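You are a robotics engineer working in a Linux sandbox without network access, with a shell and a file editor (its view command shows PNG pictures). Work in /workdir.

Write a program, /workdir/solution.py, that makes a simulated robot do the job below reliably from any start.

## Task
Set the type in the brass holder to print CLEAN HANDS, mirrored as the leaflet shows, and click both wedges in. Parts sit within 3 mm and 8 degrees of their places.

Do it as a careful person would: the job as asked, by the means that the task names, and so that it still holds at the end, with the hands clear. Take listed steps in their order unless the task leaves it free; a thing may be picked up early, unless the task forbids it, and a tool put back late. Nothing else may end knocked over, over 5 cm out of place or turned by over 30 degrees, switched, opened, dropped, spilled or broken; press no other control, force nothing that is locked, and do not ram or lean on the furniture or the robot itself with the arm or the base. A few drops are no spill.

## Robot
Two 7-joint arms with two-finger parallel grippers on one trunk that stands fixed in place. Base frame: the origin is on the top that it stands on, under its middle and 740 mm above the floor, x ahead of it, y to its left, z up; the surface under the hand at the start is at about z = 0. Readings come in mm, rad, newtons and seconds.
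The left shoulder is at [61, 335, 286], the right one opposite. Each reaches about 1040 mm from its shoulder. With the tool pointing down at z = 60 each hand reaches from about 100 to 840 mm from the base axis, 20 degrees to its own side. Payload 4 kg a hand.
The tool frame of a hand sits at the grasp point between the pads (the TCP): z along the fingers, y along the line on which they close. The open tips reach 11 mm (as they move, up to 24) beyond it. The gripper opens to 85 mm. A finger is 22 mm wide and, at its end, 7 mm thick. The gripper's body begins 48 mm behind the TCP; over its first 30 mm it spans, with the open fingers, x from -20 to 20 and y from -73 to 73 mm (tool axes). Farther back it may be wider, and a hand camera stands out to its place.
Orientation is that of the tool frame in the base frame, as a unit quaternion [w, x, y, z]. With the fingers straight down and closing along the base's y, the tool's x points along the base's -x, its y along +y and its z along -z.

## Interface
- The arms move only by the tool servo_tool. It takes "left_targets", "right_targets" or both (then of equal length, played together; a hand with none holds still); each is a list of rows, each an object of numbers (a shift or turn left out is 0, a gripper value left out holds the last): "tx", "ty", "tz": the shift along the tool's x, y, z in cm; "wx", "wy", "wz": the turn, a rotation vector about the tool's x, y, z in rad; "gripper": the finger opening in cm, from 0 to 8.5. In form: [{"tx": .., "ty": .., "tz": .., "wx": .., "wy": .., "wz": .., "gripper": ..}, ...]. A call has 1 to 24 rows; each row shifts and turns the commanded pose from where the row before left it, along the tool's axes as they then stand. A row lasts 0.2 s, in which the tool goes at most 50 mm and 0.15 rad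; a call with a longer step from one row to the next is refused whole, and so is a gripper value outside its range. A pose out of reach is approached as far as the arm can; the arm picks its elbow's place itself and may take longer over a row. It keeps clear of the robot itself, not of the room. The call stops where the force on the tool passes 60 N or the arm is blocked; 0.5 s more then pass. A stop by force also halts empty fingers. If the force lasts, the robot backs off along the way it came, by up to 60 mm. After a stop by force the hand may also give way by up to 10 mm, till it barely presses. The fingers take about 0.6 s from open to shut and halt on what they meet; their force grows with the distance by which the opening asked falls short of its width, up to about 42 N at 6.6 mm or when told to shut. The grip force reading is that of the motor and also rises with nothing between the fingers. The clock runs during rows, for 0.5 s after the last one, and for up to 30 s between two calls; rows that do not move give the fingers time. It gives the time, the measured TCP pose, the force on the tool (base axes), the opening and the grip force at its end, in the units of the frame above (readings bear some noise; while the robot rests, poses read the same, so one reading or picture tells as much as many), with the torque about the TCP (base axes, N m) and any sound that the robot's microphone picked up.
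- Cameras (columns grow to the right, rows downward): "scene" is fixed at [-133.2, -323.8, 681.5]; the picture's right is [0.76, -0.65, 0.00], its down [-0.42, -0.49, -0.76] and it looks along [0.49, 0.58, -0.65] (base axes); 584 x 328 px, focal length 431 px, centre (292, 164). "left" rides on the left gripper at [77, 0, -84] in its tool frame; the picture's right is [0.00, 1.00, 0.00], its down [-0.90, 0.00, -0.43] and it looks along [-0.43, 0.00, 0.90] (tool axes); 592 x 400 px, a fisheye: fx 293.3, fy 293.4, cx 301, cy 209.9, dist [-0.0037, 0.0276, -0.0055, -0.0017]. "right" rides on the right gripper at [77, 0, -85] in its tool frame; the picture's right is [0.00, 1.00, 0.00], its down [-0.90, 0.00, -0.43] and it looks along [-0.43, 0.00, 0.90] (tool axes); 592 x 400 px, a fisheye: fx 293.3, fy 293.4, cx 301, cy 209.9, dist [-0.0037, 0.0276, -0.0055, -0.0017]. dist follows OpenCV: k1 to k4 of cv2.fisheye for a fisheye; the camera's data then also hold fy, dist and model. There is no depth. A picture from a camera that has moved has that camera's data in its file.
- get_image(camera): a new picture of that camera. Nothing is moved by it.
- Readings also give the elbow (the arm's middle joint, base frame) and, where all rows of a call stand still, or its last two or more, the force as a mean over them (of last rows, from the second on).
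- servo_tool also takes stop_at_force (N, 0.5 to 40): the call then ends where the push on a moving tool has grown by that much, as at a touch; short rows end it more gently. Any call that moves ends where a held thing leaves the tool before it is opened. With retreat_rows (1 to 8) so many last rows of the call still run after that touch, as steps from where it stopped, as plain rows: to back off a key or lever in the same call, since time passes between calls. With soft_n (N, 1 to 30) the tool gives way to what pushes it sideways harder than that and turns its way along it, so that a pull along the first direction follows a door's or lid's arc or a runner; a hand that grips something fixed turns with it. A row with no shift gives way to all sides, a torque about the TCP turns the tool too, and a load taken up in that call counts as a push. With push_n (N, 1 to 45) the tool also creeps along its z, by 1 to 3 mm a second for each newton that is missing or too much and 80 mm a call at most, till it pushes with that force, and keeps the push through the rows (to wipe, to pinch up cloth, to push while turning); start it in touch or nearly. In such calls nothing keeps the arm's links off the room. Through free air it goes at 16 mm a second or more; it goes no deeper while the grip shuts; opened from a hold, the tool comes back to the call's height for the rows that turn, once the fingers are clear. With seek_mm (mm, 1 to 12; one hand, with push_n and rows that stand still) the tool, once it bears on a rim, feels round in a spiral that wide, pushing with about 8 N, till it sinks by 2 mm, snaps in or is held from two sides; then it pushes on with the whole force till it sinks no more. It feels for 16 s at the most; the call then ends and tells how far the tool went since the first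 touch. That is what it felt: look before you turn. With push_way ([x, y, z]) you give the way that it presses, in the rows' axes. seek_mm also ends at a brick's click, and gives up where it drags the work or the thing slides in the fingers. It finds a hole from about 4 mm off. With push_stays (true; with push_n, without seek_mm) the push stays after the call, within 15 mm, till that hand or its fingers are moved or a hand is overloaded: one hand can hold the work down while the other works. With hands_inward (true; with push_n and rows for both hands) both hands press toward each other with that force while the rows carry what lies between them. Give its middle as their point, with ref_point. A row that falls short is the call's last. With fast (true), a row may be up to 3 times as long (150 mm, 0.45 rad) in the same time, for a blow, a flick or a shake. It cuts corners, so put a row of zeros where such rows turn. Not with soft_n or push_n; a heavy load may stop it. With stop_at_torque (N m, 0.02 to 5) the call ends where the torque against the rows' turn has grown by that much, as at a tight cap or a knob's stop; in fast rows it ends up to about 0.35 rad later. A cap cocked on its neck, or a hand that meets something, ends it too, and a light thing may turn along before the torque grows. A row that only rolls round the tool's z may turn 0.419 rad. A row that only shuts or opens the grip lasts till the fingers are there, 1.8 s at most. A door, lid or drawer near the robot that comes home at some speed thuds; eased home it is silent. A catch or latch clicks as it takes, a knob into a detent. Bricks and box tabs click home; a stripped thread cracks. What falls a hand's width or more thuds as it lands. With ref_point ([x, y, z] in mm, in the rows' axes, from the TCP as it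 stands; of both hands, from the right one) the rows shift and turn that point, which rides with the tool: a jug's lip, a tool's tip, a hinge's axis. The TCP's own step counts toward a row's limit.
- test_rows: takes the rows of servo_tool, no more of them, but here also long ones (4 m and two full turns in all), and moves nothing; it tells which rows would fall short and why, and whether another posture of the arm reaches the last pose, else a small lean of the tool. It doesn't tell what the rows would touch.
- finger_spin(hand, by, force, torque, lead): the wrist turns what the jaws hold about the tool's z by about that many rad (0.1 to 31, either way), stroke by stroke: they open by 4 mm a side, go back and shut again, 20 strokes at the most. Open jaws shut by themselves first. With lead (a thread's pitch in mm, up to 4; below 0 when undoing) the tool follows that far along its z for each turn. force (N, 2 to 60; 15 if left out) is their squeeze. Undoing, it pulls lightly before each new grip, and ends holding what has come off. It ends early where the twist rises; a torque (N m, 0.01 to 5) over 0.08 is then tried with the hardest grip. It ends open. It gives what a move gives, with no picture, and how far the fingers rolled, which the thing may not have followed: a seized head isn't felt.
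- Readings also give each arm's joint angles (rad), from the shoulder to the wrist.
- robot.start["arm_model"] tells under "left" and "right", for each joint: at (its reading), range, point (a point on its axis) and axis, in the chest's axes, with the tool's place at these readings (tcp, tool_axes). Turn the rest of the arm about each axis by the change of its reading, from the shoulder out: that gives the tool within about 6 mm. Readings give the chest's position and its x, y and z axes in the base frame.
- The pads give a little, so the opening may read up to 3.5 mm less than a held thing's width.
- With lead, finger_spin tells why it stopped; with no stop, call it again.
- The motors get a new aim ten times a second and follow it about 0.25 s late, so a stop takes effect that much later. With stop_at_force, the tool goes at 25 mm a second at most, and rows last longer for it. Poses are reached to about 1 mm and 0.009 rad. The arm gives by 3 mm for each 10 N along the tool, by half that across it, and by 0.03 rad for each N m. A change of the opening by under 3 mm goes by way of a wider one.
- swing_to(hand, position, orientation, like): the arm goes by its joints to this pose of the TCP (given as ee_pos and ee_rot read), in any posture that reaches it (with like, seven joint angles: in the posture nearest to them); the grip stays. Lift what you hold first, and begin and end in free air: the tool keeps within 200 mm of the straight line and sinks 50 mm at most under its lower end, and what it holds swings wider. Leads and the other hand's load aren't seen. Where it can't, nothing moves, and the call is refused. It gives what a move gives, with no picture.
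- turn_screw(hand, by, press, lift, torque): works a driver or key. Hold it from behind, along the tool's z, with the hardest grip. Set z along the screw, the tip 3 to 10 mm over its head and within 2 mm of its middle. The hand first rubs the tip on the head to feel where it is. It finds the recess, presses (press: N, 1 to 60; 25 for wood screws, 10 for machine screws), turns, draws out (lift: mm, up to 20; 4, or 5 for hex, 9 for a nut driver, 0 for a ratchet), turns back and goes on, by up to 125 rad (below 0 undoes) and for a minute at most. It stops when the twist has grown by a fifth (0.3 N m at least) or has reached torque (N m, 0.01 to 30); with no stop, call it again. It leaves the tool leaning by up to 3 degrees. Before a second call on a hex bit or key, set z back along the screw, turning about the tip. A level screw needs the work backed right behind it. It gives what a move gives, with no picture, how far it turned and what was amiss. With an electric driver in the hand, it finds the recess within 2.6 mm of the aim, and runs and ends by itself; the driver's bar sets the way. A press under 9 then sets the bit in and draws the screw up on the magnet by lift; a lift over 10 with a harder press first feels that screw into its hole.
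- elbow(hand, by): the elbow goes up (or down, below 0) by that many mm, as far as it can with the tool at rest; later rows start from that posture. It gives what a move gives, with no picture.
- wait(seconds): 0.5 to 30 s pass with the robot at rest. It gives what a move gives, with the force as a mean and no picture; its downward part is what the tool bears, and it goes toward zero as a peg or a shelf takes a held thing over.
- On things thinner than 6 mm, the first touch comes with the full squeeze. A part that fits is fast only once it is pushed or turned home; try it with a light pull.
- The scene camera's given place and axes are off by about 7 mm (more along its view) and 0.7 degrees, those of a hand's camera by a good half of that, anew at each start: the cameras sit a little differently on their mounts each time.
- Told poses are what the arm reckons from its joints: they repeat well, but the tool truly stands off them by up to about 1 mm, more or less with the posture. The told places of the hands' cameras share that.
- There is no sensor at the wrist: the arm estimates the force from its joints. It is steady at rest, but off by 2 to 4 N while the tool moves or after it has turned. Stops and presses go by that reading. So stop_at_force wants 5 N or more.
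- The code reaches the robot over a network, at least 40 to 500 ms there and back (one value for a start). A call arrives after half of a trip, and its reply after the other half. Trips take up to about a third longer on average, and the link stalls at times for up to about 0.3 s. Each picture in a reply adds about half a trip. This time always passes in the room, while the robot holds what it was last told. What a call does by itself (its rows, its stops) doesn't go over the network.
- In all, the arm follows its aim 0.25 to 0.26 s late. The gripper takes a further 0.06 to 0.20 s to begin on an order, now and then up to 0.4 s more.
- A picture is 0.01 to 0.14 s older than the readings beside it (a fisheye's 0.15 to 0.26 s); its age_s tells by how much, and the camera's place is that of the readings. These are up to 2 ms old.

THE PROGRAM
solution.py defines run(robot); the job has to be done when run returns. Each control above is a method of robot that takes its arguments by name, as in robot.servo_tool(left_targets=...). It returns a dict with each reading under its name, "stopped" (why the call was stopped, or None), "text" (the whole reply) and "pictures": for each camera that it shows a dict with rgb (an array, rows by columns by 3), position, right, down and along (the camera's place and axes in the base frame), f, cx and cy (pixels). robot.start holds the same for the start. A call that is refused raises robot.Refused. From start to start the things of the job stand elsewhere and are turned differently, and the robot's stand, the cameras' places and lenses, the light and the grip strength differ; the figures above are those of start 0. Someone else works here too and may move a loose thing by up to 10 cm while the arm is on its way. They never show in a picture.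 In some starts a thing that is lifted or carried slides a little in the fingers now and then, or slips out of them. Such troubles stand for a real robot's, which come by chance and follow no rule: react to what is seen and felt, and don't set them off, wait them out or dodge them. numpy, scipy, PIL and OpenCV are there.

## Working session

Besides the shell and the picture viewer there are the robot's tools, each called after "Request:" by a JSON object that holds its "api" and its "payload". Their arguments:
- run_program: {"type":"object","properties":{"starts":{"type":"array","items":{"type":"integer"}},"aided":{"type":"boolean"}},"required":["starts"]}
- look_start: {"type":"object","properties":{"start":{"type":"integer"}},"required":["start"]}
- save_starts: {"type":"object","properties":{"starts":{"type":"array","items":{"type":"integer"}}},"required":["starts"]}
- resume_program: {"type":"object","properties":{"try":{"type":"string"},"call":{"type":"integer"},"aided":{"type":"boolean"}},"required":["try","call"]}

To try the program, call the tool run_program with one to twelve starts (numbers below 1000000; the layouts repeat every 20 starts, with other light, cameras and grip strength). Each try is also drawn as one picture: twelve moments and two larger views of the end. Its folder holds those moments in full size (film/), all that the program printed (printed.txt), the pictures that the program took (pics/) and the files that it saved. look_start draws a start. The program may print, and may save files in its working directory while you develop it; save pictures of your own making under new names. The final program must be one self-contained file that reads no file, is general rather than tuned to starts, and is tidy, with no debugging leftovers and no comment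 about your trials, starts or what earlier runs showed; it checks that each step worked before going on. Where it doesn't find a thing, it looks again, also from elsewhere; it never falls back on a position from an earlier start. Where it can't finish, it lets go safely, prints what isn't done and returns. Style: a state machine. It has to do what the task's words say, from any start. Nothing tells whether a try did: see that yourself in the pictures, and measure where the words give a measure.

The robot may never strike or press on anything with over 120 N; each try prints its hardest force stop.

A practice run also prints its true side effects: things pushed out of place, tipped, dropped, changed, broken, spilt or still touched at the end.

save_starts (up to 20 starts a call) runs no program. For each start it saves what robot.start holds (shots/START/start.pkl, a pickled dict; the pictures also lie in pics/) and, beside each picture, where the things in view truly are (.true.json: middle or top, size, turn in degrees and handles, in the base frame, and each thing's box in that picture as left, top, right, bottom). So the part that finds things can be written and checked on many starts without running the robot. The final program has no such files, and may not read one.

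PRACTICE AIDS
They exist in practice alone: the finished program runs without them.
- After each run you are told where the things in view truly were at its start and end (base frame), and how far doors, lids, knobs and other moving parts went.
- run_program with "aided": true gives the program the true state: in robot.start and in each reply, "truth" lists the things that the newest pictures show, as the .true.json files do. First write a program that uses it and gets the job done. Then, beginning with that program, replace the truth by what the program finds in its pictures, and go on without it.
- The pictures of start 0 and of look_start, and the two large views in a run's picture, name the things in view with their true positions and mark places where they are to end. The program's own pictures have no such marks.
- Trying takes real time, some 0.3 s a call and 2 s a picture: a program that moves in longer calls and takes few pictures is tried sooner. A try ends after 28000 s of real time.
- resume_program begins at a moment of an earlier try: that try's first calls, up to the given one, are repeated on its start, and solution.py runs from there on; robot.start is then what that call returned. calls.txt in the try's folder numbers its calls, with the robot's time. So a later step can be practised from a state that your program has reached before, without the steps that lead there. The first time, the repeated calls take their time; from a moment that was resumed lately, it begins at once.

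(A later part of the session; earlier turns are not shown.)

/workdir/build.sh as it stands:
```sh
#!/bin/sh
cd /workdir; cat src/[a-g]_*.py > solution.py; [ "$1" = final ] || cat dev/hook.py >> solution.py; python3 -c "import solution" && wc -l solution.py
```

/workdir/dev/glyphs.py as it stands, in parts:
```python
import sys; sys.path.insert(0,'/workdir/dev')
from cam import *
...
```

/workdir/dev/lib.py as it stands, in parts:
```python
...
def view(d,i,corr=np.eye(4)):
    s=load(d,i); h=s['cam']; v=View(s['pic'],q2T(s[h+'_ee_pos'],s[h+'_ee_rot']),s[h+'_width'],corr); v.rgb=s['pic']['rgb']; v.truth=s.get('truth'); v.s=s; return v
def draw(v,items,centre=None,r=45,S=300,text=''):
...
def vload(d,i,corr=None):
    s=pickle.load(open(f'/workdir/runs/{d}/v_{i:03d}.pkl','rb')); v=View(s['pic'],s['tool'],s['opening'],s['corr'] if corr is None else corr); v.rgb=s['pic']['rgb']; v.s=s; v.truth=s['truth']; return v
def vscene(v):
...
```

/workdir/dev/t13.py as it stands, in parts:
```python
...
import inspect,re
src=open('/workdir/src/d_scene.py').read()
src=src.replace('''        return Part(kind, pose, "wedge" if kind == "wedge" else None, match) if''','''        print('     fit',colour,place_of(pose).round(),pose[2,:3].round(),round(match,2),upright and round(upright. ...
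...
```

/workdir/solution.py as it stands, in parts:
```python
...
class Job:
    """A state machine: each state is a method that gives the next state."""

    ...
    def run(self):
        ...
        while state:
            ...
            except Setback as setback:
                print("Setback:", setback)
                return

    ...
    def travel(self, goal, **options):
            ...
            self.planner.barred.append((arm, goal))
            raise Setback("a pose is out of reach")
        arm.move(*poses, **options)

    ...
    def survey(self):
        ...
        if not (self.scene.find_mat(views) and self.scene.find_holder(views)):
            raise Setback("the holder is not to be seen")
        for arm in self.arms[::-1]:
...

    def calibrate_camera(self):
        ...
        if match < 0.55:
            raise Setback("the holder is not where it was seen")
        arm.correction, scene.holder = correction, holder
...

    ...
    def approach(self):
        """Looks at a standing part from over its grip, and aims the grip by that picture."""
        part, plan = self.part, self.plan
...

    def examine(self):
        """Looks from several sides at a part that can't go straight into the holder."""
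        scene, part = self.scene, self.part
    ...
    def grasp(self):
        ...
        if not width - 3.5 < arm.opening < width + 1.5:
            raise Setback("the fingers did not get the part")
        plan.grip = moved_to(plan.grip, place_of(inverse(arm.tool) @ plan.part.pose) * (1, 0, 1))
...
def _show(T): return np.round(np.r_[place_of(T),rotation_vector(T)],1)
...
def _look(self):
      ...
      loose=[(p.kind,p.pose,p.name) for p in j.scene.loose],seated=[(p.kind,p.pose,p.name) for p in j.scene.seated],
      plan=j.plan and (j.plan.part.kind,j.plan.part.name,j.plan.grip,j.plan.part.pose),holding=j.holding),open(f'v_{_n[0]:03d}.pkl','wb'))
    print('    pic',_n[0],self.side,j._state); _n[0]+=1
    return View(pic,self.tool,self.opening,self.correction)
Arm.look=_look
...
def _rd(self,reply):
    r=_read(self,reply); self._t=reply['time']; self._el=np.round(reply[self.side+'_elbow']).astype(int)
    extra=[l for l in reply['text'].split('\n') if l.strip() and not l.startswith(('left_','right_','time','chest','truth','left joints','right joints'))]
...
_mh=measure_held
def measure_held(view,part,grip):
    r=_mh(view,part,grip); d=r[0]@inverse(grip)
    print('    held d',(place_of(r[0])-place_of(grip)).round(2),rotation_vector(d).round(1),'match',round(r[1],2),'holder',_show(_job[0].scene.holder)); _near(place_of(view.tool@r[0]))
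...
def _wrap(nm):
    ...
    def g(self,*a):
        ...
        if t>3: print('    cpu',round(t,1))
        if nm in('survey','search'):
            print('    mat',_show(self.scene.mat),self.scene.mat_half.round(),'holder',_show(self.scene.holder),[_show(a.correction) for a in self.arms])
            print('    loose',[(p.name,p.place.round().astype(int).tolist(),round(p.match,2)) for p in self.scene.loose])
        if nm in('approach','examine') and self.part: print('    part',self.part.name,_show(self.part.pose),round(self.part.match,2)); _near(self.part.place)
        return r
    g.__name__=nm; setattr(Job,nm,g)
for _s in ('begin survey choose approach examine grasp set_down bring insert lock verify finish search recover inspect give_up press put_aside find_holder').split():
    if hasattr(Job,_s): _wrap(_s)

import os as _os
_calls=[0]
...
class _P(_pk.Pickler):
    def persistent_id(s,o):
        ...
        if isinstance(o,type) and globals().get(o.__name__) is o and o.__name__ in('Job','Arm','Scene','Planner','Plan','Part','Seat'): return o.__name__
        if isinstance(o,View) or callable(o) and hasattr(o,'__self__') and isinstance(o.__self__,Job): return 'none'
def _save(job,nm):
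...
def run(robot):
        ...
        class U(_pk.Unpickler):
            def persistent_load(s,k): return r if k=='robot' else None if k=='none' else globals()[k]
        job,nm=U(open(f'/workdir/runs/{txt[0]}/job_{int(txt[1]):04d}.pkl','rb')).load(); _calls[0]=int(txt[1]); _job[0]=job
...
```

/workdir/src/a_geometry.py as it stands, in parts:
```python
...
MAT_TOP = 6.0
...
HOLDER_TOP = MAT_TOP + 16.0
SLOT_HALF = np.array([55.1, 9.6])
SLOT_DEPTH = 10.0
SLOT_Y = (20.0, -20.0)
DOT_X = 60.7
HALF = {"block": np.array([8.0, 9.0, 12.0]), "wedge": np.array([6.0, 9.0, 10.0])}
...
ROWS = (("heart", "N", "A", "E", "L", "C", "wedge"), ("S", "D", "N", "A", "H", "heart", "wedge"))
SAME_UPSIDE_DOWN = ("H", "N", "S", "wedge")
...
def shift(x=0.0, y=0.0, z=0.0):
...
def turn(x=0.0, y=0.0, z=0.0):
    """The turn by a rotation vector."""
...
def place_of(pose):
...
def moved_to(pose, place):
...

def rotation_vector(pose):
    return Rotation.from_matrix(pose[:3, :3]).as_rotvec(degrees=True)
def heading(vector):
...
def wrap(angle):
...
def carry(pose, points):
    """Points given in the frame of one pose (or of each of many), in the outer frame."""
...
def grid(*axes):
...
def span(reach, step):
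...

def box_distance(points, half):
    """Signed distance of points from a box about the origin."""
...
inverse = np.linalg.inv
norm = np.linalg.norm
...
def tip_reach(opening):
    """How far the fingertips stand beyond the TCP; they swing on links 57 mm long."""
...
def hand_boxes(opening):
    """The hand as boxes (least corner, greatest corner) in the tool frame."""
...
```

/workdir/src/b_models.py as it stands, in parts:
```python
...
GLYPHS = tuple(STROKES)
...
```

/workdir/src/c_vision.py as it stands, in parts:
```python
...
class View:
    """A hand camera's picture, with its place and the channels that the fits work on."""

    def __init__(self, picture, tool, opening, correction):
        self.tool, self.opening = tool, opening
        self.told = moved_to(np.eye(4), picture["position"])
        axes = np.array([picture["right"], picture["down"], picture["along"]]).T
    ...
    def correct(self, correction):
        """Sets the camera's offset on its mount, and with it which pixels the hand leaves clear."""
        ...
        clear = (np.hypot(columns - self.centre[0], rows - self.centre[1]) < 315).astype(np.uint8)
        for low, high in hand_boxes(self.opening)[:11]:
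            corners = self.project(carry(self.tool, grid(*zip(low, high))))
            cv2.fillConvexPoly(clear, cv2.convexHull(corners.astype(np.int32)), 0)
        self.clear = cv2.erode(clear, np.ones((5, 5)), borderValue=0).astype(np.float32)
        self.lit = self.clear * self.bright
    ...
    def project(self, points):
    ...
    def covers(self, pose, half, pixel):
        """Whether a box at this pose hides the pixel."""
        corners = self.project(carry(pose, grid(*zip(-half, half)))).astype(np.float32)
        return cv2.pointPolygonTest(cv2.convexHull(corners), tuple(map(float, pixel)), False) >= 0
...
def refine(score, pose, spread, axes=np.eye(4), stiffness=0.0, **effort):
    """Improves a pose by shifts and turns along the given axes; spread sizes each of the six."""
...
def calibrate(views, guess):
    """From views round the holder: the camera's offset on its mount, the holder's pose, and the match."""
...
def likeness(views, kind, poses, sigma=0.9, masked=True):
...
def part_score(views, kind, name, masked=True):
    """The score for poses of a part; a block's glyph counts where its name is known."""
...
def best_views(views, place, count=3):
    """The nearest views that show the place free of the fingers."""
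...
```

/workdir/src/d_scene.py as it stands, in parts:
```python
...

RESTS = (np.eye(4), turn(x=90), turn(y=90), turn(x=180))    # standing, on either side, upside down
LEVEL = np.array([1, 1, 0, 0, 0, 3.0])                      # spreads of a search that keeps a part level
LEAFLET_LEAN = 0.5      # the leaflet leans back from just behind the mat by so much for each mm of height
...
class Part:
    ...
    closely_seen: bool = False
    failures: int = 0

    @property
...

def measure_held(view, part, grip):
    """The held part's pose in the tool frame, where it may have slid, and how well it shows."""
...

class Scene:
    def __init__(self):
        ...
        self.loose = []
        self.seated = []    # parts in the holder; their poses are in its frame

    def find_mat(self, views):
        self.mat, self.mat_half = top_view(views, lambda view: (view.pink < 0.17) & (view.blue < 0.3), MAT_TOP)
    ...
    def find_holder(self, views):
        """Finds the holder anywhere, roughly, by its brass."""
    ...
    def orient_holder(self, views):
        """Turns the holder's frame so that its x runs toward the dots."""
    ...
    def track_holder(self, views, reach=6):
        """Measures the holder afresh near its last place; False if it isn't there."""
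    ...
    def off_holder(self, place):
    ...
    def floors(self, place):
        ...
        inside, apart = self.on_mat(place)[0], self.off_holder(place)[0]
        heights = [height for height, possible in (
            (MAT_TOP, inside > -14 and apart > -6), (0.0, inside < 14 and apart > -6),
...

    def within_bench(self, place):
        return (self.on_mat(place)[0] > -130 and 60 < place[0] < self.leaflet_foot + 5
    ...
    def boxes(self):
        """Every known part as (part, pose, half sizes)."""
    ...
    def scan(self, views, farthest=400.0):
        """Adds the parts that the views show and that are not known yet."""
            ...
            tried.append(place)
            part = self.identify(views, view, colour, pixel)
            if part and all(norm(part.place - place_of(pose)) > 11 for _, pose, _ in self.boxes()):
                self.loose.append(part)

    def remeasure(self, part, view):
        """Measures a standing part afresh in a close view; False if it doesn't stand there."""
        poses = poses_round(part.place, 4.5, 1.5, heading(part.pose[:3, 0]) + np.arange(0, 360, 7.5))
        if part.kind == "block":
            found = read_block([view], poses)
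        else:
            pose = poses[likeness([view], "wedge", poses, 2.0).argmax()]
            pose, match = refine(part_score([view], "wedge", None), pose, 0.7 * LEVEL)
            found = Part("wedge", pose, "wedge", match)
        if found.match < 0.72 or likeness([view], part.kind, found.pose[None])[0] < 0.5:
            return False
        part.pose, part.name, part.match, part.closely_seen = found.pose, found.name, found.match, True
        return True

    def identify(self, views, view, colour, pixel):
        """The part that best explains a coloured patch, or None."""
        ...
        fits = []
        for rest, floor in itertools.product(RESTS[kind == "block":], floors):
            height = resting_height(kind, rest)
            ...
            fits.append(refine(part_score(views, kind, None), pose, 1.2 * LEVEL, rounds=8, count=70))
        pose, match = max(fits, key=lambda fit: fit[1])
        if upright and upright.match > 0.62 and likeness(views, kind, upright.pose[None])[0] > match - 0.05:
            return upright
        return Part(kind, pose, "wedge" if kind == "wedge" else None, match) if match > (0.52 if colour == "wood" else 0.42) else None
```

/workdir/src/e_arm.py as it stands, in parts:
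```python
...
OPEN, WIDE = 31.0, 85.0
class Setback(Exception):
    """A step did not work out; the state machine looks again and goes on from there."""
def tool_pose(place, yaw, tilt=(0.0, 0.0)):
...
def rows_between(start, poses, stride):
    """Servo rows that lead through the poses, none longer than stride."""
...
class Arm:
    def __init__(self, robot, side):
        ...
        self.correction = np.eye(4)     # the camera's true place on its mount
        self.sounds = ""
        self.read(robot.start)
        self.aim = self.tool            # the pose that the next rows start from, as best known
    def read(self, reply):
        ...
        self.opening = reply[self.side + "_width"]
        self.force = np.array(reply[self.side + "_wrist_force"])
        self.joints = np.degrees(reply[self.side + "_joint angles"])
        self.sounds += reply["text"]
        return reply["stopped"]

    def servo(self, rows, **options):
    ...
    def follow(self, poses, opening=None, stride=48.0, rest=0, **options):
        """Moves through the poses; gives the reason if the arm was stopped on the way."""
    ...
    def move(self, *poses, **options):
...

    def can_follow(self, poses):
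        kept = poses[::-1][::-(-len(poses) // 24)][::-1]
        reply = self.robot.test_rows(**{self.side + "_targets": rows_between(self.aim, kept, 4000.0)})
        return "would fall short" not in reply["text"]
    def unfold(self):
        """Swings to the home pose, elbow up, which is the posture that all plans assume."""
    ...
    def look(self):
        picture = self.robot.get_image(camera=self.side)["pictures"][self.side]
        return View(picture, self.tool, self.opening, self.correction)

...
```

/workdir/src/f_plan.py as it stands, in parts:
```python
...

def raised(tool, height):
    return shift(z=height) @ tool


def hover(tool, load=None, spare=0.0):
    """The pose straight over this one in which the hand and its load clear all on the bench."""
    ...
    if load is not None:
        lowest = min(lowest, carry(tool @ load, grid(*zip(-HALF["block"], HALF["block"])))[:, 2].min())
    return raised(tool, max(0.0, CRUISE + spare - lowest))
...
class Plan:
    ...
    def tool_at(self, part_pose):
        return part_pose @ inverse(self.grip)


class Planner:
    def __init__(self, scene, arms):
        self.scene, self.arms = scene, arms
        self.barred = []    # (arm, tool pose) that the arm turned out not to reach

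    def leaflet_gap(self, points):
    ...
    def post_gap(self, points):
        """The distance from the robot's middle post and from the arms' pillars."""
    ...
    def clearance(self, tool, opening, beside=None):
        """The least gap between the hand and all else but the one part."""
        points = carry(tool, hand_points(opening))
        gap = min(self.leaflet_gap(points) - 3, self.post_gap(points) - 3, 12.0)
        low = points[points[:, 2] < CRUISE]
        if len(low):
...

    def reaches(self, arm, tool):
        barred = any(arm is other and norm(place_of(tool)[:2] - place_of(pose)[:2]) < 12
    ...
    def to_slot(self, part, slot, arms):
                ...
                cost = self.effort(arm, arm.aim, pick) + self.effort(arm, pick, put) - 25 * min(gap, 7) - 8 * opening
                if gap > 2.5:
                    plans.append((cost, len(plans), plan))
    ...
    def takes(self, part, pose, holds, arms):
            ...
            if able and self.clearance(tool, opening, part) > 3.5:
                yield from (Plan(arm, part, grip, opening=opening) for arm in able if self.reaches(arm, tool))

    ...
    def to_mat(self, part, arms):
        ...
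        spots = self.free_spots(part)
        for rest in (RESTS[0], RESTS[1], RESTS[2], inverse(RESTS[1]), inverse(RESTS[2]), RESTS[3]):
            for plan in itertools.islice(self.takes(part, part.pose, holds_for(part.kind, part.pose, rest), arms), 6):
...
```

```bash
cd /workdir; python3 - <<'EOF'
def edit(p,*pairs):
    s=open(p).read()
    for a,b in pairs:
        if isinstance(a,tuple):
            i=s.index(a[0]); j=s.index(a[1],i) if a[1] else len(s); s=s[:i]+b+s[j:]
        else:
            assert s.count(a)==1,(p,a,s.count(a)); s=s.replace(a,b)
    open(p,'w').write(s)
open('dev/ed.py','w').write('''def edit(p,*pairs):
    p='/workdir/'+p; s=open(p).read()
    for a,b in pairs:
        if isinstance(a,tuple):
            i=s.index(a[0]); j=s.index(a[1],i) if a[1] else len(s); s=s[:i]+b+s[j:]
        else:
            assert s.count(a)==1,(p,a,s.count(a)); s=s.replace(a,b)
    open(p,'w').write(s)
''')
edit('src/a_geometry.py',
("def box_distance(","def corners_of(half):\n    return grid(*zip(-half, half))\n\n\ndef box_distance("),
("def rotation_vector(","def raised(pose, height):\n    return shift(z=height) @ pose\n\n\ndef rotation_vector("))
edit('src/c_vision.py',
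("    def __init__(self, picture, tool, opening, correction):\n        self.tool, self.opening = tool, opening\n","    def __init__(self, picture, tool, opening, load, correction):\n        self.tool, self.opening, self.load = tool, opening, load\n"),
(("        for low, high in hand_boxes(self.opening)[:11]:","        self.clear = cv2"),'''        boxes = [grid(*zip(low, high)) for low, high in hand_boxes(self.opening)[:11]]
        if self.load is not None:
            boxes.append(carry(self.load, corners_of(HALF["block"] + 2)))
        for corners in boxes:
            cv2.fillConvexPoly(clear, cv2.convexHull(self.project(carry(self.tool, corners)).astype(np.int32)), 0)
'''),
("carry(pose, grid(*zip(-half, half)))","carry(pose, corners_of(half))"),
)
edit('src/d_scene.py',
("RESTS = (np.eye(4), turn(x=90), turn(y=90), turn(x=180))    # standing, on either side, upside down\n",
 "# Standing, on two of its sides, upside down, and on the other two sides.\nRESTS = (np.eye(4), turn(x=90), turn(y=90), turn(x=180), turn(x=-90), turn(y=-90))\n"),
("    failures: int = 0\n",""),
(("def measure_held(","class Scene"),'''def measure_held(view, part):
    """The held part's pose in the tool frame, where it may have slid, and how well it shows."""
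    score = part_score([view], part.kind, part.name, masked=False)
    x, z, pitch = grid(span(6, 1.5), span(6, 1.5) + 3, span(30, 5)).T
    slid = view.tool @ shift(x, 0, z) @ moved_to(np.eye(4), place_of(view.load)) @ turn(y=pitch) @ moved_to(view.load, 0)
    slid = slid[(score(slid) - 4e-4 * (x ** 2 + z ** 2) - 4e-5 * pitch ** 2).argmax()]
    (pose, match), (other, other_match) = (
        refine(score, start, [1.2, 0.5, 1.0, 0.5, 3, 1], view.tool, stiffness=4e-3)
        for start in (view.tool @ view.load, slid))
    if other_match > match + 0.04:
        pose, match = other, other_match
    return inverse(view.tool) @ pose, match


'''),
("        self.seated = []    # parts in the holder; their poses are in its frame\n","        self.seated = []    # parts in the holder; their poses are in its frame\n        self.hints = []     # (match, place) where a picture may show a part\n"),
(("        heights = [height for","    def within_bench"),'''        on_type = any(norm((self.holder @ part.pose)[:2, 3] - place[:2]) < 25 for part in self.seated)
        return [height for height, possible in (
            (MAT_TOP, inside > -14 and apart > -10), (0.0, inside < 14 and apart > -10),
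            (SLOT_FLOOR, apart < 0), (HOLDER_TOP, apart < 10), (SLOT_FLOOR + 24, on_type)) if possible]

'''),
(("            part = self.identify(","    def remeasure"),'''            part = self.identify(views, view, colour, pixel)
            if part is None or any(norm(part.place - place_of(pose)) < 11 for _, pose, _ in self.boxes()):
                continue
            if part.match > (0.52 if colour == "wood" else 0.45):
                self.loose.append(part)
            elif part.match > 0.33:
                self.hints.append((part.match, part.place))

    def forget_missing(self, views, farthest):
        """Strikes out the loose parts that the views should show and do not."""
        for part in list(self.loose):
            near = best_views(views, part.place)
            if near and norm(part.place - place_of(near[0].eye)) < farthest:
                poses = shift(*grid(span(3, 1), span(3, 1), [0]).T) @ part.pose
                if max(likeness([view], part.kind, poses).max() for view in near) < 0.45:
                    self.loose.remove(part)

'''),
("if found.match < 0.72 or","if found.match < (0.8 if part.kind == \"block\" else 0.68) or"),
("RESTS[kind == \"block\":]","RESTS[kind == \"block\":4]"),
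(("        pose, match = max(fits",None),'''        pose, match = max(fits, key=lambda fit: fit[1])
        if upright and upright.match > 0.66 and likeness(views, kind, upright.pose[None])[0] > match - 0.05:
            return upright
        if len(views) > 1 and (len(floors) > 1 or match < 0.6):     # it may lean on something
            leaning = [refine(part_score(views, kind, None), fit[0], [2, 2, 2.5, 14, 14, 8], rounds=16, count=140)
                       for fit in sorted(fits, key=lambda fit: -fit[1])[:3]]
            other, other_match = max(leaning, key=lambda fit: fit[1])
            if other_match > max(match + 0.08, 0.6):
                pose, match = other, other_match
        return Part(kind, pose, "wedge" if kind == "wedge" else None, match)
'''),
)
edit('src/a_geometry.py',("SLOT_DEPTH = 10.0\n","SLOT_DEPTH = 10.0\nSLOT_FLOOR = HOLDER_TOP - SLOT_DEPTH\n"))
edit('src/e_arm.py',
("        self.sounds = \"\"\n","        self.load = None                # the held part's pose in the tool frame\n        self.sounds = \"\"\n"),
("        self.joints = np.degrees(reply[self.side + \"_joint angles\"])\n","        self.elbow = np.array(reply[self.side + \"_elbow\"])\n"),
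("        self.force = np.array(reply[self.side + \"_wrist_force\"])\n",""),
("        return reply[\"stopped\"]\n","        return \"the part slipped out\" if self.lost_load else reply[\"stopped\"]\n\n    @property\n    def lost_load(self):\n        return self.load is not None and self.opening < 6\n"),
("    def can_follow(","    def raise_elbow(self):\n        self.read(self.robot.elbow(hand=self.side, by=200))\n        self.aim = self.tool\n\n    def can_follow("),
("        kept = poses[::-1][::-(-len(poses) // 24)][::-1]\n",""),
("rows_between(self.aim, kept, 4000.0)","rows_between(self.aim, poses, 4000.0)"),
("View(picture, self.tool, self.opening, self.correction)","View(picture, self.tool, self.opening, self.load, self.correction)"),
)
edit('src/f_plan.py',
("def raised(tool, height):\n    return shift(z=height) @ tool\n\n\n",""),
('carry(tool @ load, grid(*zip(-HALF["block"], HALF["block"])))','carry(tool @ load, corners_of(HALF["block"]))'),
("        return part_pose @ inverse(self.grip)\n","        return part_pose @ inverse(self.grip)\n\n    @property\n    def width(self):\n        return 2 * HALF[self.part.kind][np.abs(self.grip[1, :3]).argmax()]\n"),
("        self.barred = []    # (arm, tool pose) that the arm turned out not to reach","        self.barred = []    # (arm, tool pose) that did not work out"),
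("        gap = min(self.leaflet_gap(points) - 3, self.post_gap(points) - 3, 12.0)\n",
 "        sides = self.scene.mat_half[0] + 160 - np.abs(points[:, 1] - self.scene.mat[1, 3]).max()\n        gap = min(self.leaflet_gap(points) - 3, self.post_gap(points) - 3, sides, 12.0)\n"),
("    def reaches(self, arm, tool):",'''    def shuts_freely(self, plan, tool, part):
        """Whether the fingers meet nothing but that part as they shut."""
        return self.clearance(tool, plan.width - 3, part) > 0

    def tries_at(self, part):
        return sum(norm(place_of(pose)[:2] - part.place[:2]) < 20 for _, pose in self.barred)

    def reaches(self, arm, tool):'''),
("                if gap > 2.5:","                if gap > 2.5 and self.shuts_freely(plan, pick, part):"),
("                yield from (Plan(arm, part, grip, opening=opening) for arm in able if self.reaches(arm, tool))",
 "                plans = [Plan(arm, part, grip, opening=opening) for arm in able if self.reaches(arm, tool)]\n                yield from (plan for plan in plans if self.shuts_freely(plan, tool, part))"),
("        for rest in (RESTS[0], RESTS[1], RESTS[2], inverse(RESTS[1]), inverse(RESTS[2]), RESTS[3]):","        for rest in sorted(RESTS, key=lambda rest: -round(rest[2, 2])):"),
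)
EOF
cat > src/g_job.py <<'EOF'


# ---------------------------------------------------------------- the job

MOST_SETBACKS = 60
MOST_TRIES = 40         # choices of a part without one more part in its seat
SWEEPS = ((0, (410, 240), 175), (75, (340, 200), 135), (-30, (430, 270), 135), (40, (380, 220), 190))


@dataclass
class Seat:
    name: str
    pose: np.ndarray    # in the holder's frame, with the row pushed up to the plain end

    @property
    def kind(self):
        return "wedge" if self.name == "wedge" else "block"


def seats():
    pitch = 2 * HALF["block"][0]
    for names, y in zip(ROWS, SLOT_Y):
        for i, name in enumerate(names[:-1]):
            yield Seat(name, shift(-SLOT_HALF[0] + (i + 0.5) * pitch, y, HALF["block"][2] - SLOT_DEPTH))
        yield Seat("wedge", shift(pitch * len(names[:-1]) / 2, y, HALF["wedge"][2] - SLOT_DEPTH))


class Job:
    """A state machine: each state is a method that gives the next state."""

    def __init__(self, robot):
        self.robot = robot
        self.arms = [Arm(robot, "left"), Arm(robot, "right")]
        self.arm = self.arms[0]     # the one at work; the other waits at home
        self.scene = Scene()
        self.planner = Planner(self.scene, self.arms)
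        self.seats = list(seats())
        self.sweeps = itertools.cycle(SWEEPS)
        self.part = None            # the part being fetched
        self.plan = None
        self.doubt = None           # a place to look at again after a setback
        self.surveyed = False
        self.inspected = True       # whether the type was looked over since it was last touched
        self.faults = []
        self.setbacks = self.tries = self.searches = self.insertions = self.furthest = 0
        self.first = self.begin

    def run(self):
        state = self.first
        while state:
            try:
                state = state()
            except (Setback, self.robot.Refused) as setback:
                print("Setback:", setback)
                self.setbacks += 1
                state = self.recover if self.setbacks < MOST_SETBACKS else self.finish

    # ------------------------------------------------------------ helpers

    @property
    def seat(self):
        return self.seats[len(self.scene.seated)]

    @property
    def slot(self):
        return self.scene.holder @ self.seat.pose

    def use(self, arm):
        if arm is not self.arm:
            self.travel(self.arm.home)
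            self.arm = arm

    def travel(self, goal, opening=None):
        """Goes to a pose in free air, leg by leg, so that the elbow can't swing far out."""
        arm = self.arm
        poses = self.planner.route(arm, arm.aim, goal, arm.load)
        for first in range(0, len(poses), 10):
            leg = poses[first:first + 10]
            if arm.sign * (arm.elbow[1] - arm.shoulder[1]) > 80 or not arm.can_follow(leg):
                arm.raise_elbow()
                if not arm.can_follow(leg):
                    self.planner.barred.append((arm, goal))
                    raise Setback("a pose is out of reach")
            arm.move(*leg, opening=opening, rest=int(leg[-1] is goal))

    def look_from(self, tool, opening=OPEN):
        self.travel(tool, opening if self.arm.load is None else None)
        return self.arm.look()

    def look_round(self, place, height, count):
        """Views of a place from several sides, by the arm at work unless the other gets round it better."""
        arms = [self.arm] + [arm for arm in self.arms if arm is not self.arm and self.arm.load is None]
        arm, tools = max(((arm, self.planner.viewpoints(arm, place, height, count)) for arm in arms),
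                         key=lambda choice: min(len(choice[1]), 2))
        self.use(arm)
        return [self.look_from(tool) for tool in tools]

    def look_again(self, place, height=120, count=2):
        """Brings the scene up to date round a place."""
        views = self.look_round(place, height, count)
        self.scene.forget_missing(views, height + 130)
        self.scene.scan(views, height + 170)

    def sweep_bench(self):
        """Views of the whole bench as (arm, view); each sweep takes them from other places."""
        offset, xs, height = next(self.sweeps)
        taken = []
        for arm, ys in zip(self.arms, ((400, 250, 100), (-50, -200, -350))):
            self.use(arm)
            for i, y in enumerate(ys):
                for x in xs[::1 - 2 * (i % 2)]:
                    tool = tool_pose((x, min(y + offset, 420), height), -90)
                    if self.planner.reaches(arm, tool):
                        taken.append((arm, self.look_from(tool, WIDE)))
        return taken

    def calibrate_camera(self):
        scene, arm = self.scene, self.arm
        middle = np.append(scene.holder[:2, 3], 80)
        views = []
        for yaw, aside in ((-90, (0, 30)), (-180, (25, -25)), (-180, (25, 25)), (-270, (0, -30))):
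            tools = [tool_pose(middle + (*aside, 0), yaw, lean) @ shift(-77)
                     for lean in ((0, 0), (0, 10), (10 * arm.sign, 10), (15 * arm.sign, 20))]
            views += [self.look_from(tool, WIDE) for tool in [t for t in tools if self.planner.reaches(arm, t)][:1]]
        if len(views) < 2:
            raise Setback("the holder is out of reach")
        correction, holder, match = calibrate(views, scene.holder)
        if match < 0.55:
            raise Setback("the holder is not where it was seen")
        arm.correction, scene.holder = correction, holder
        for view in views:
            view.correct(correction)
        scene.orient_holder(views)

    def sits(self, part, seat):
        """Whether a measured part stands in that seat, the right way round."""
        off = inverse(self.scene.holder @ seat.pose) @ part.pose
        yaw = wrap(heading(off[:3, 0]))
        if seat.name in SAME_UPSIDE_DOWN:
            yaw = wrap(2 * yaw) / 2
        return (part.name == seat.name and part.standing and abs(yaw) < 7
                and (np.abs(place_of(off) - (1, 0, 0)) < (3.5, 2.5, 2.5)).all())

    def shows(self, view, seat):
        """Whether the view shows the right part in that seat."""
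        part = Part(seat.kind, self.scene.holder @ seat.pose)
        return bool(best_views([view], part.place + (0, 0, 10))) and self.scene.remeasure(part, view) and self.sits(part, seat)

    def count_seated(self):
        self.scene.seated.append(Part(self.seat.kind, self.seat.pose, self.seat.name))
        self.inspected, self.doubt = False, None
        if len(self.scene.seated) > self.furthest:
            self.furthest = len(self.scene.seated)
            self.tries = self.searches = 0
            self.planner.barred.clear()

    def let_go(self, opening):
        arm = self.arm
        self.doubt, arm.load = place_of(arm.tool @ arm.load), None
        arm.grip(opening)
        arm.move(hover(arm.aim), stride=10)

    # ------------------------------------------------------------ states: finding things

    def begin(self):
        for arm in self.arms:
            arm.unfold()
        return self.survey

    def survey(self):
        """Finds the mat, the holder and the parts, and how each camera sits on its hand."""
        taken = self.sweep_bench()
        views = [view for _, view in taken]
        if not (self.scene.find_mat(views) and self.scene.find_holder(views)):
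            raise Setback("the holder is not to be seen")
        for arm in self.arms[::-1]:
            self.use(arm)
            self.calibrate_camera()
        for arm, view in taken:
            view.correct(arm.correction)
        self.scene.find_mat(views)
        self.scene.scan(views)
        self.surveyed = True
        return self.choose

    def choose(self):
        """Picks the part to fetch next: first any that lies astray on the holder, then the next of the row."""
        scene = self.scene
        done = len(scene.seated) == len(self.seats)
        if not self.inspected and (done or self.seat.kind == "wedge"):
            return self.inspect
        self.tries += 1
        if done or self.tries > MOST_TRIES:
            return self.finish
        if self.tries % 12 == 0:
            self.planner.barred.clear()
        loose = [part for part in scene.loose if self.planner.tries_at(part) < 5]
        astray = [part for part in loose if scene.off_holder(part.place)[0] < 3]
        for part in astray:
            if part.kind == "block" and self.sits(part, self.seat):
                scene.loose.remove(part)
                self.count_seated()
                return self.choose
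        named = [part for part in loose if part.name == self.seat.name]
        unread = [part for part in loose if part.name is None and self.seat.kind == "block"]
        if astray:
            self.part = max(astray, key=lambda part: (inverse(scene.holder) @ part.pose)[:3, 3] @ (1, 0, 10))
        elif named or unread:
            self.part = min(named or unread, key=lambda part: (
                self.planner.tries_at(part), not part.standing, norm(part.place - place_of(self.arm.aim))))
        else:
            return self.search
        self.plan = self.part in named and self.planner.to_slot(self.part, self.slot, self.arms)
        return self.approach if self.plan else self.examine

    def search(self):
        """Looks for a missing part: among doubtful readings, at faint traces, and all over the bench."""
        scene = self.scene
        wanted = [seat.name for seat in self.seats[len(scene.seated):]]
        names = [part.name for part in scene.loose]
        for part in scene.loose:
            if part.name in GLYPHS and not part.closely_seen and names.count(part.name) > max(
                    wanted.count(part.name), all(part.name not in row for row in ROWS)):
                part.name = None
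        if self.seat.kind == "block" and names != [part.name for part in scene.loose]:
            return self.choose
        self.searches += 1
        hints = [hint for hint in scene.hints if all(norm(hint[1] - place_of(pose)) > 15 for _, pose, _ in scene.boxes())]
        if hints and self.searches % 4:
            place = max(hints, key=lambda hint: hint[0])[1]
            self.look_again(place, 60)
            scene.hints = [hint for hint in hints if norm(hint[1] - place) > 40]
        else:
            self.searches += -self.searches % 4
            if self.searches > 4 * len(SWEEPS):
                return self.finish
            views = [view for _, view in self.sweep_bench()]
            scene.forget_missing(views, 300)
            scene.scan(views)
        return self.choose

    def approach(self):
        """Looks at a standing part from over its grip, and aims the grip by that picture."""
        scene, part, plan = self.scene, self.part, self.plan
        self.use(plan.arm)
        view = self.look_from(hover(plan.tool_at(plan.part.pose), spare=6))
        if not scene.remeasure(part, view):
            scene.loose.remove(part)
            self.look_again(part.place)
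            return self.choose
        scene.forget_missing([view], 170)
        scene.scan([view], 200)
        self.plan = part.name == self.seat.name and self.planner.to_slot(part, self.slot, [self.arm])
        return self.grasp if self.plan else self.choose

    def examine(self):
        """Looks from several sides at a part that can't go straight into the holder."""
        scene, part = self.scene, self.part
        plan = self.planner.to_mat(part, self.arms)
        self.use(plan.arm if plan else self.arm)
        views = self.look_round(part.place, 55, 3)
        scene.loose.remove(part)
        scene.forget_missing(views, 190)
        scene.scan(views, 220)
        found = [other for other in scene.loose if norm(other.place - part.place) < 20]
        if not found:
            self.look_again(part.place)
            return self.choose
        self.part = part = min(found, key=lambda other: norm(other.place - part.place))
        part.closely_seen = True
        astray = scene.off_holder(part.place)[0] < 3
        if part.name == self.seat.name:
            if self.planner.to_slot(part, self.slot, self.arms) or (part.kind == "block" and self.sits(part, self.seat)):
                return self.choose
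        elif part.name and not astray:
            return self.choose
        self.plan = self.planner.to_mat(part, [self.arm]) or self.planner.to_mat(part, self.arms)
        if not self.plan:
            self.planner.barred.append((None, part.pose))
            raise Setback("there is no room to grip a part")
        self.use(self.plan.arm)
        return self.grasp

    def relocate(self):
        """Finds the holder again after it was moved."""
        scene = self.scene
        last = scene.holder
        views = self.look_round(place_of(last), 190, 3)
        if not (scene.track_holder(views, 16) or scene.find_holder(views) and scene.track_holder(views, 16)):
            scene.holder = last
            raise Setback("the holder is not to be seen")
        scene.orient_holder(views)
        scene.forget_missing(views, 300)
        self.inspected = False
        return self.choose if self.arm.load is None else self.bring

    # ------------------------------------------------------------ states: moving parts

    def grasp(self):
        arm, plan = self.arm, self.plan
        tool = plan.tool_at(plan.part.pose)
        over = hover(tool)
        if norm(rotation_vector(inverse(arm.aim) @ over)) > 10 or norm((over - arm.aim)[:2, 3]) > 10:
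            self.travel(over, plan.opening)
        self.scene.loose.remove(self.part)
        self.doubt, self.insertions = self.part.place, 0
        arm.move(raised(tool, 16), opening=plan.opening, stride=12)
        stopped = arm.follow([tool], stride=4, stop_at_force=10)
        if not stopped:
            arm.grip(0)
        if stopped or not plan.width - 3.5 < arm.opening < plan.width + 1.5:
            self.planner.barred.append((arm, tool))
            arm.grip(plan.opening)
            raise Setback("the fingers did not get the part")
        arm.load = plan.grip = moved_to(plan.grip, place_of(inverse(arm.tool) @ plan.part.pose) * (1, 0, 1))
        arm.move(hover(arm.aim, arm.load), stride=5, stop_at_force=15)
        self.doubt = None
        return self.bring if plan.goal is None else self.set_down

    def put_aside(self):
        """Finds a spot on the mat for a held part that can't go where it was meant to."""
        arm, plan = self.arm, self.plan
        plan.part.pose = arm.aim @ plan.grip
        rest = min(RESTS, key=lambda rest: plan.tool_at(rest)[2, 2])
        aside = self.planner.with_goal(plan, rest, self.planner.free_spots(plan.part))
        if not aside:
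            self.planner.barred.clear()
            raise Setback("there is no room to set a part down")
        self.plan = aside
        return self.set_down

    def set_down(self):
        arm, plan = self.arm, self.plan
        tool = plan.tool_at(plan.goal)
        self.travel(hover(tool, arm.load))
        arm.move(raised(tool, 10), stride=5, stop_at_force=10)
        arm.follow([raised(tool, -1)], stride=1.5, stop_at_force=8)
        self.let_go(plan.opening)
        self.scene.loose.append(Part(plan.part.kind, plan.goal, plan.part.name, closely_seen=True))
        self.doubt = None
        return self.choose

    def bring(self):
        """Carries the part over its seat, and measures both the holder and the part in the fingers."""
        arm, scene, plan = self.arm, self.scene, self.plan
        view = self.look_from(hover(plan.tool_at(self.slot), arm.load))
        self.insertions += 1
        if not scene.track_holder([view]):
            return self.relocate if self.insertions < 3 else self.put_aside
        grip, match = measure_held(view, plan.part)
        if match < (0.8 if plan.part.kind == "block" else 0.55):
            raise Setback("the part does not show in the fingers")
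        arm.load = plan.grip = grip
        tips = carry(inverse(grip), grid((-11, 11), [0], [tip_reach(plan.width)]))
        half = HALF[plan.part.kind]
        toward_row = (tips[:, 0] * np.sign(tips[:, 0].mean())).min()
        if toward_row < -half[0] - 1.5 or tips[:, 2].min() < SLOT_DEPTH - half[2] + 0.5 or grip[2, 2] > -0.96:
            return self.put_aside
        return self.insert

    def insert(self):
        """Lowers the part into the slot, a block clear of its neighbour, and then slides that up to it."""
        arm, plan = self.arm, self.plan
        lead = 4.0 if self.seat.kind == "block" else 0.0

        def tool(along, up):
            return plan.tool_at(self.slot @ shift(along, 0, up))

        arm.sounds, self.inspected = "", False
        arm.move(tool(lead, 29), stride=6)
        arm.move(tool(lead, SLOT_DEPTH + 3), stride=4, stop_at_force=10)
        stopped = arm.follow([tool(lead, 2)], stride=1.5, stop_at_force=14)
        height = (arm.aim - tool(lead, 0))[2, 3] if stopped else 1.0
        if height > 5.5 or arm.lost_load:
            raise Setback(stopped)
        if self.seat.kind == "wedge":
            return self.lock
        arm.move(tool(-1.0, height), stride=1.5)
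        self.let_go(26)
        return self.verify

    def lock(self):
        """Presses the wedge down, harder step by step, till its click is heard."""
        arm, plan = self.arm, self.plan
        for depth in (2, 4.5, 8):
            arm.move(raised(plan.tool_at(self.slot), -depth), stride=1)
            if any(word in arm.sounds for word in ("snap", "click")):
                self.count_seated()
                self.let_go(26)
                self.doubt = None
                return self.choose
        raise Setback("the wedge did not click")

    def verify(self):
        """Looks whether the block stands in its seat."""
        view = self.look_from(raised(self.arm.aim @ shift(-25), 8))
        self.scene.track_holder([view])
        if not self.shows(view, self.seat):
            raise Setback("the block does not show in its seat")
        self.count_seated()
        return self.choose

    def inspect(self):
        """Looks over all that is seated; blocks that are out of place and not locked in count as loose again."""
        scene = self.scene
        views = self.look_round(place_of(scene.holder), 75, 2)
        if not scene.track_holder(views):
            return self.relocate
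        self.faults = []
        for i, seat in enumerate(self.seats[:len(scene.seated)]):
            if any(self.shows(view, seat) for view in views):
                continue
            views += self.look_round(place_of(scene.holder @ seat.pose), 55, 2)
            if any(self.shows(view, seat) for view in views[-2:]):
                continue
            if any(part.kind == "wedge" for part in scene.seated[i:]):
                self.faults.append(seat)
            else:
                del scene.seated[i:]
                break
        scene.scan(views, 220)
        self.inspected = True
        return self.choose

    # ------------------------------------------------------------ states: setbacks and the end

    def recover(self):
        """Backs off upward, finds out whether the part is still held, and looks where something went wrong."""
        arm = self.arm
        arm.read(self.robot.wait(seconds=1))
        if arm.lost_load:
            self.doubt, arm.load = place_of(arm.tool @ arm.load), None
            self.inspected &= self.scene.off_holder(self.doubt)[0] > 30
        arm.aim = arm.tool
        arm.move(hover(arm.aim, arm.load), stride=5, stop_at_force=25)
        if not self.surveyed:
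            return self.survey
        if arm.load is not None:
            self.insertions += 1
            return self.bring if self.plan.goal is None and self.insertions < 5 else self.put_aside
        if self.doubt is not None:
            self.look_again(self.doubt, 90, 3)
            self.doubt = None
        return self.choose

    def finish(self):
        """Sets down what is still held, takes the hand away and tells how the job stands."""
        try:
            if self.arm.load is not None:
                self.put_aside()()
            self.travel(self.arm.home)
        except (Setback, self.robot.Refused) as setback:
            print("The hand did not get home:", setback)
        undone = self.faults + self.seats[len(self.scene.seated):]
        for seat in undone:
            print(f"Not done: {seat.name} in row {1 + SLOT_Y.index(seat.pose[1, 3])}")
        if not undone:
            print("The type is set and both wedges have clicked in.")


def run(robot):
    Job(robot).run()
EOF
cat > /tmp/e.py <<'EOF'
import sys; sys.path.insert(0,'/workdir/dev')
from ed import edit
edit('dev/hook.py',
("holding=j.holding)","holding=self.load is not None,load=self.load)"),
("View(pic,self.tool,self.opening,self.correction)","View(pic,self.tool,self.opening,self.load,self.correction)"),
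("self._t=reply['time'];","self._t=reply['time']; self.force=np.array(reply[self.side+'_wrist_force']); self.joints=np.degrees(reply[self.side+'_joint angles']);"),
("        kept = poses[::-1][::-(-len(poses) // 24)][::-1]\n","        kept = poses\n"),
("def measure_held(view,part,grip):\n    r=_mh(view,part,grip);","def measure_held(view,part):\n    grip=view.load; r=_mh(view,part);"),
("press put_aside find_holder","put_aside relocate"),
("        if isinstance(o,View) or","        if isinstance(o,itertools.cycle): return 'cycle'\n        if isinstance(o,View) or"),
("None if k=='none' else","None if k=='none' else itertools.cycle(SWEEPS[1:]+SWEEPS[:1]) if k=='cycle' else"),
("        if nm in('survey','search'):","        if nm in('survey','search','recover','relocate') and self.scene.mat is not None:"),
("for p in self.scene.loose])\n        if nm in('approach'","for p in self.scene.loose],'hints',[(round(m,2),p.round().tolist()) for m,p in self.scene.hints])\n        if nm in('approach'"),
("import os as _os","""_sh=Job.shows
def _shw(self,view,seat):
    r=_sh(self,view,seat); part=Part(seat.kind,self.scene.holder@seat.pose); seen=bool(best_views([view], part.place + (0, 0, 10)))
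    if seen and (not r or self._state=='verify'): print('    shows',r,seat.name,self.scene.remeasure(part,view),part.name,round(part.match,2),_show(inverse(self.scene.holder@seat.pose)@part.pose))
    return r
Job.shows=_shw
_re=Arm.raise_elbow
def _rel(self):
    a=self.elbow; t=self.tool; _re(self); print('    ELBOW',self.side,a.round(),self.elbow.round(),(place_of(self.tool)-place_of(t)).round(1))
Arm.raise_elbow=_rel
import os as _os"""),
)
edit('dev/lib.py',("s[h+'_width'],corr)","s[h+'_width'],None,corr)"),("s['opening'],s['corr']","s['opening'],s.get('load'),s['corr']"))
EOF
python3 /tmp/e.py; ./build.sh
```

```text
1634 solution.py
```

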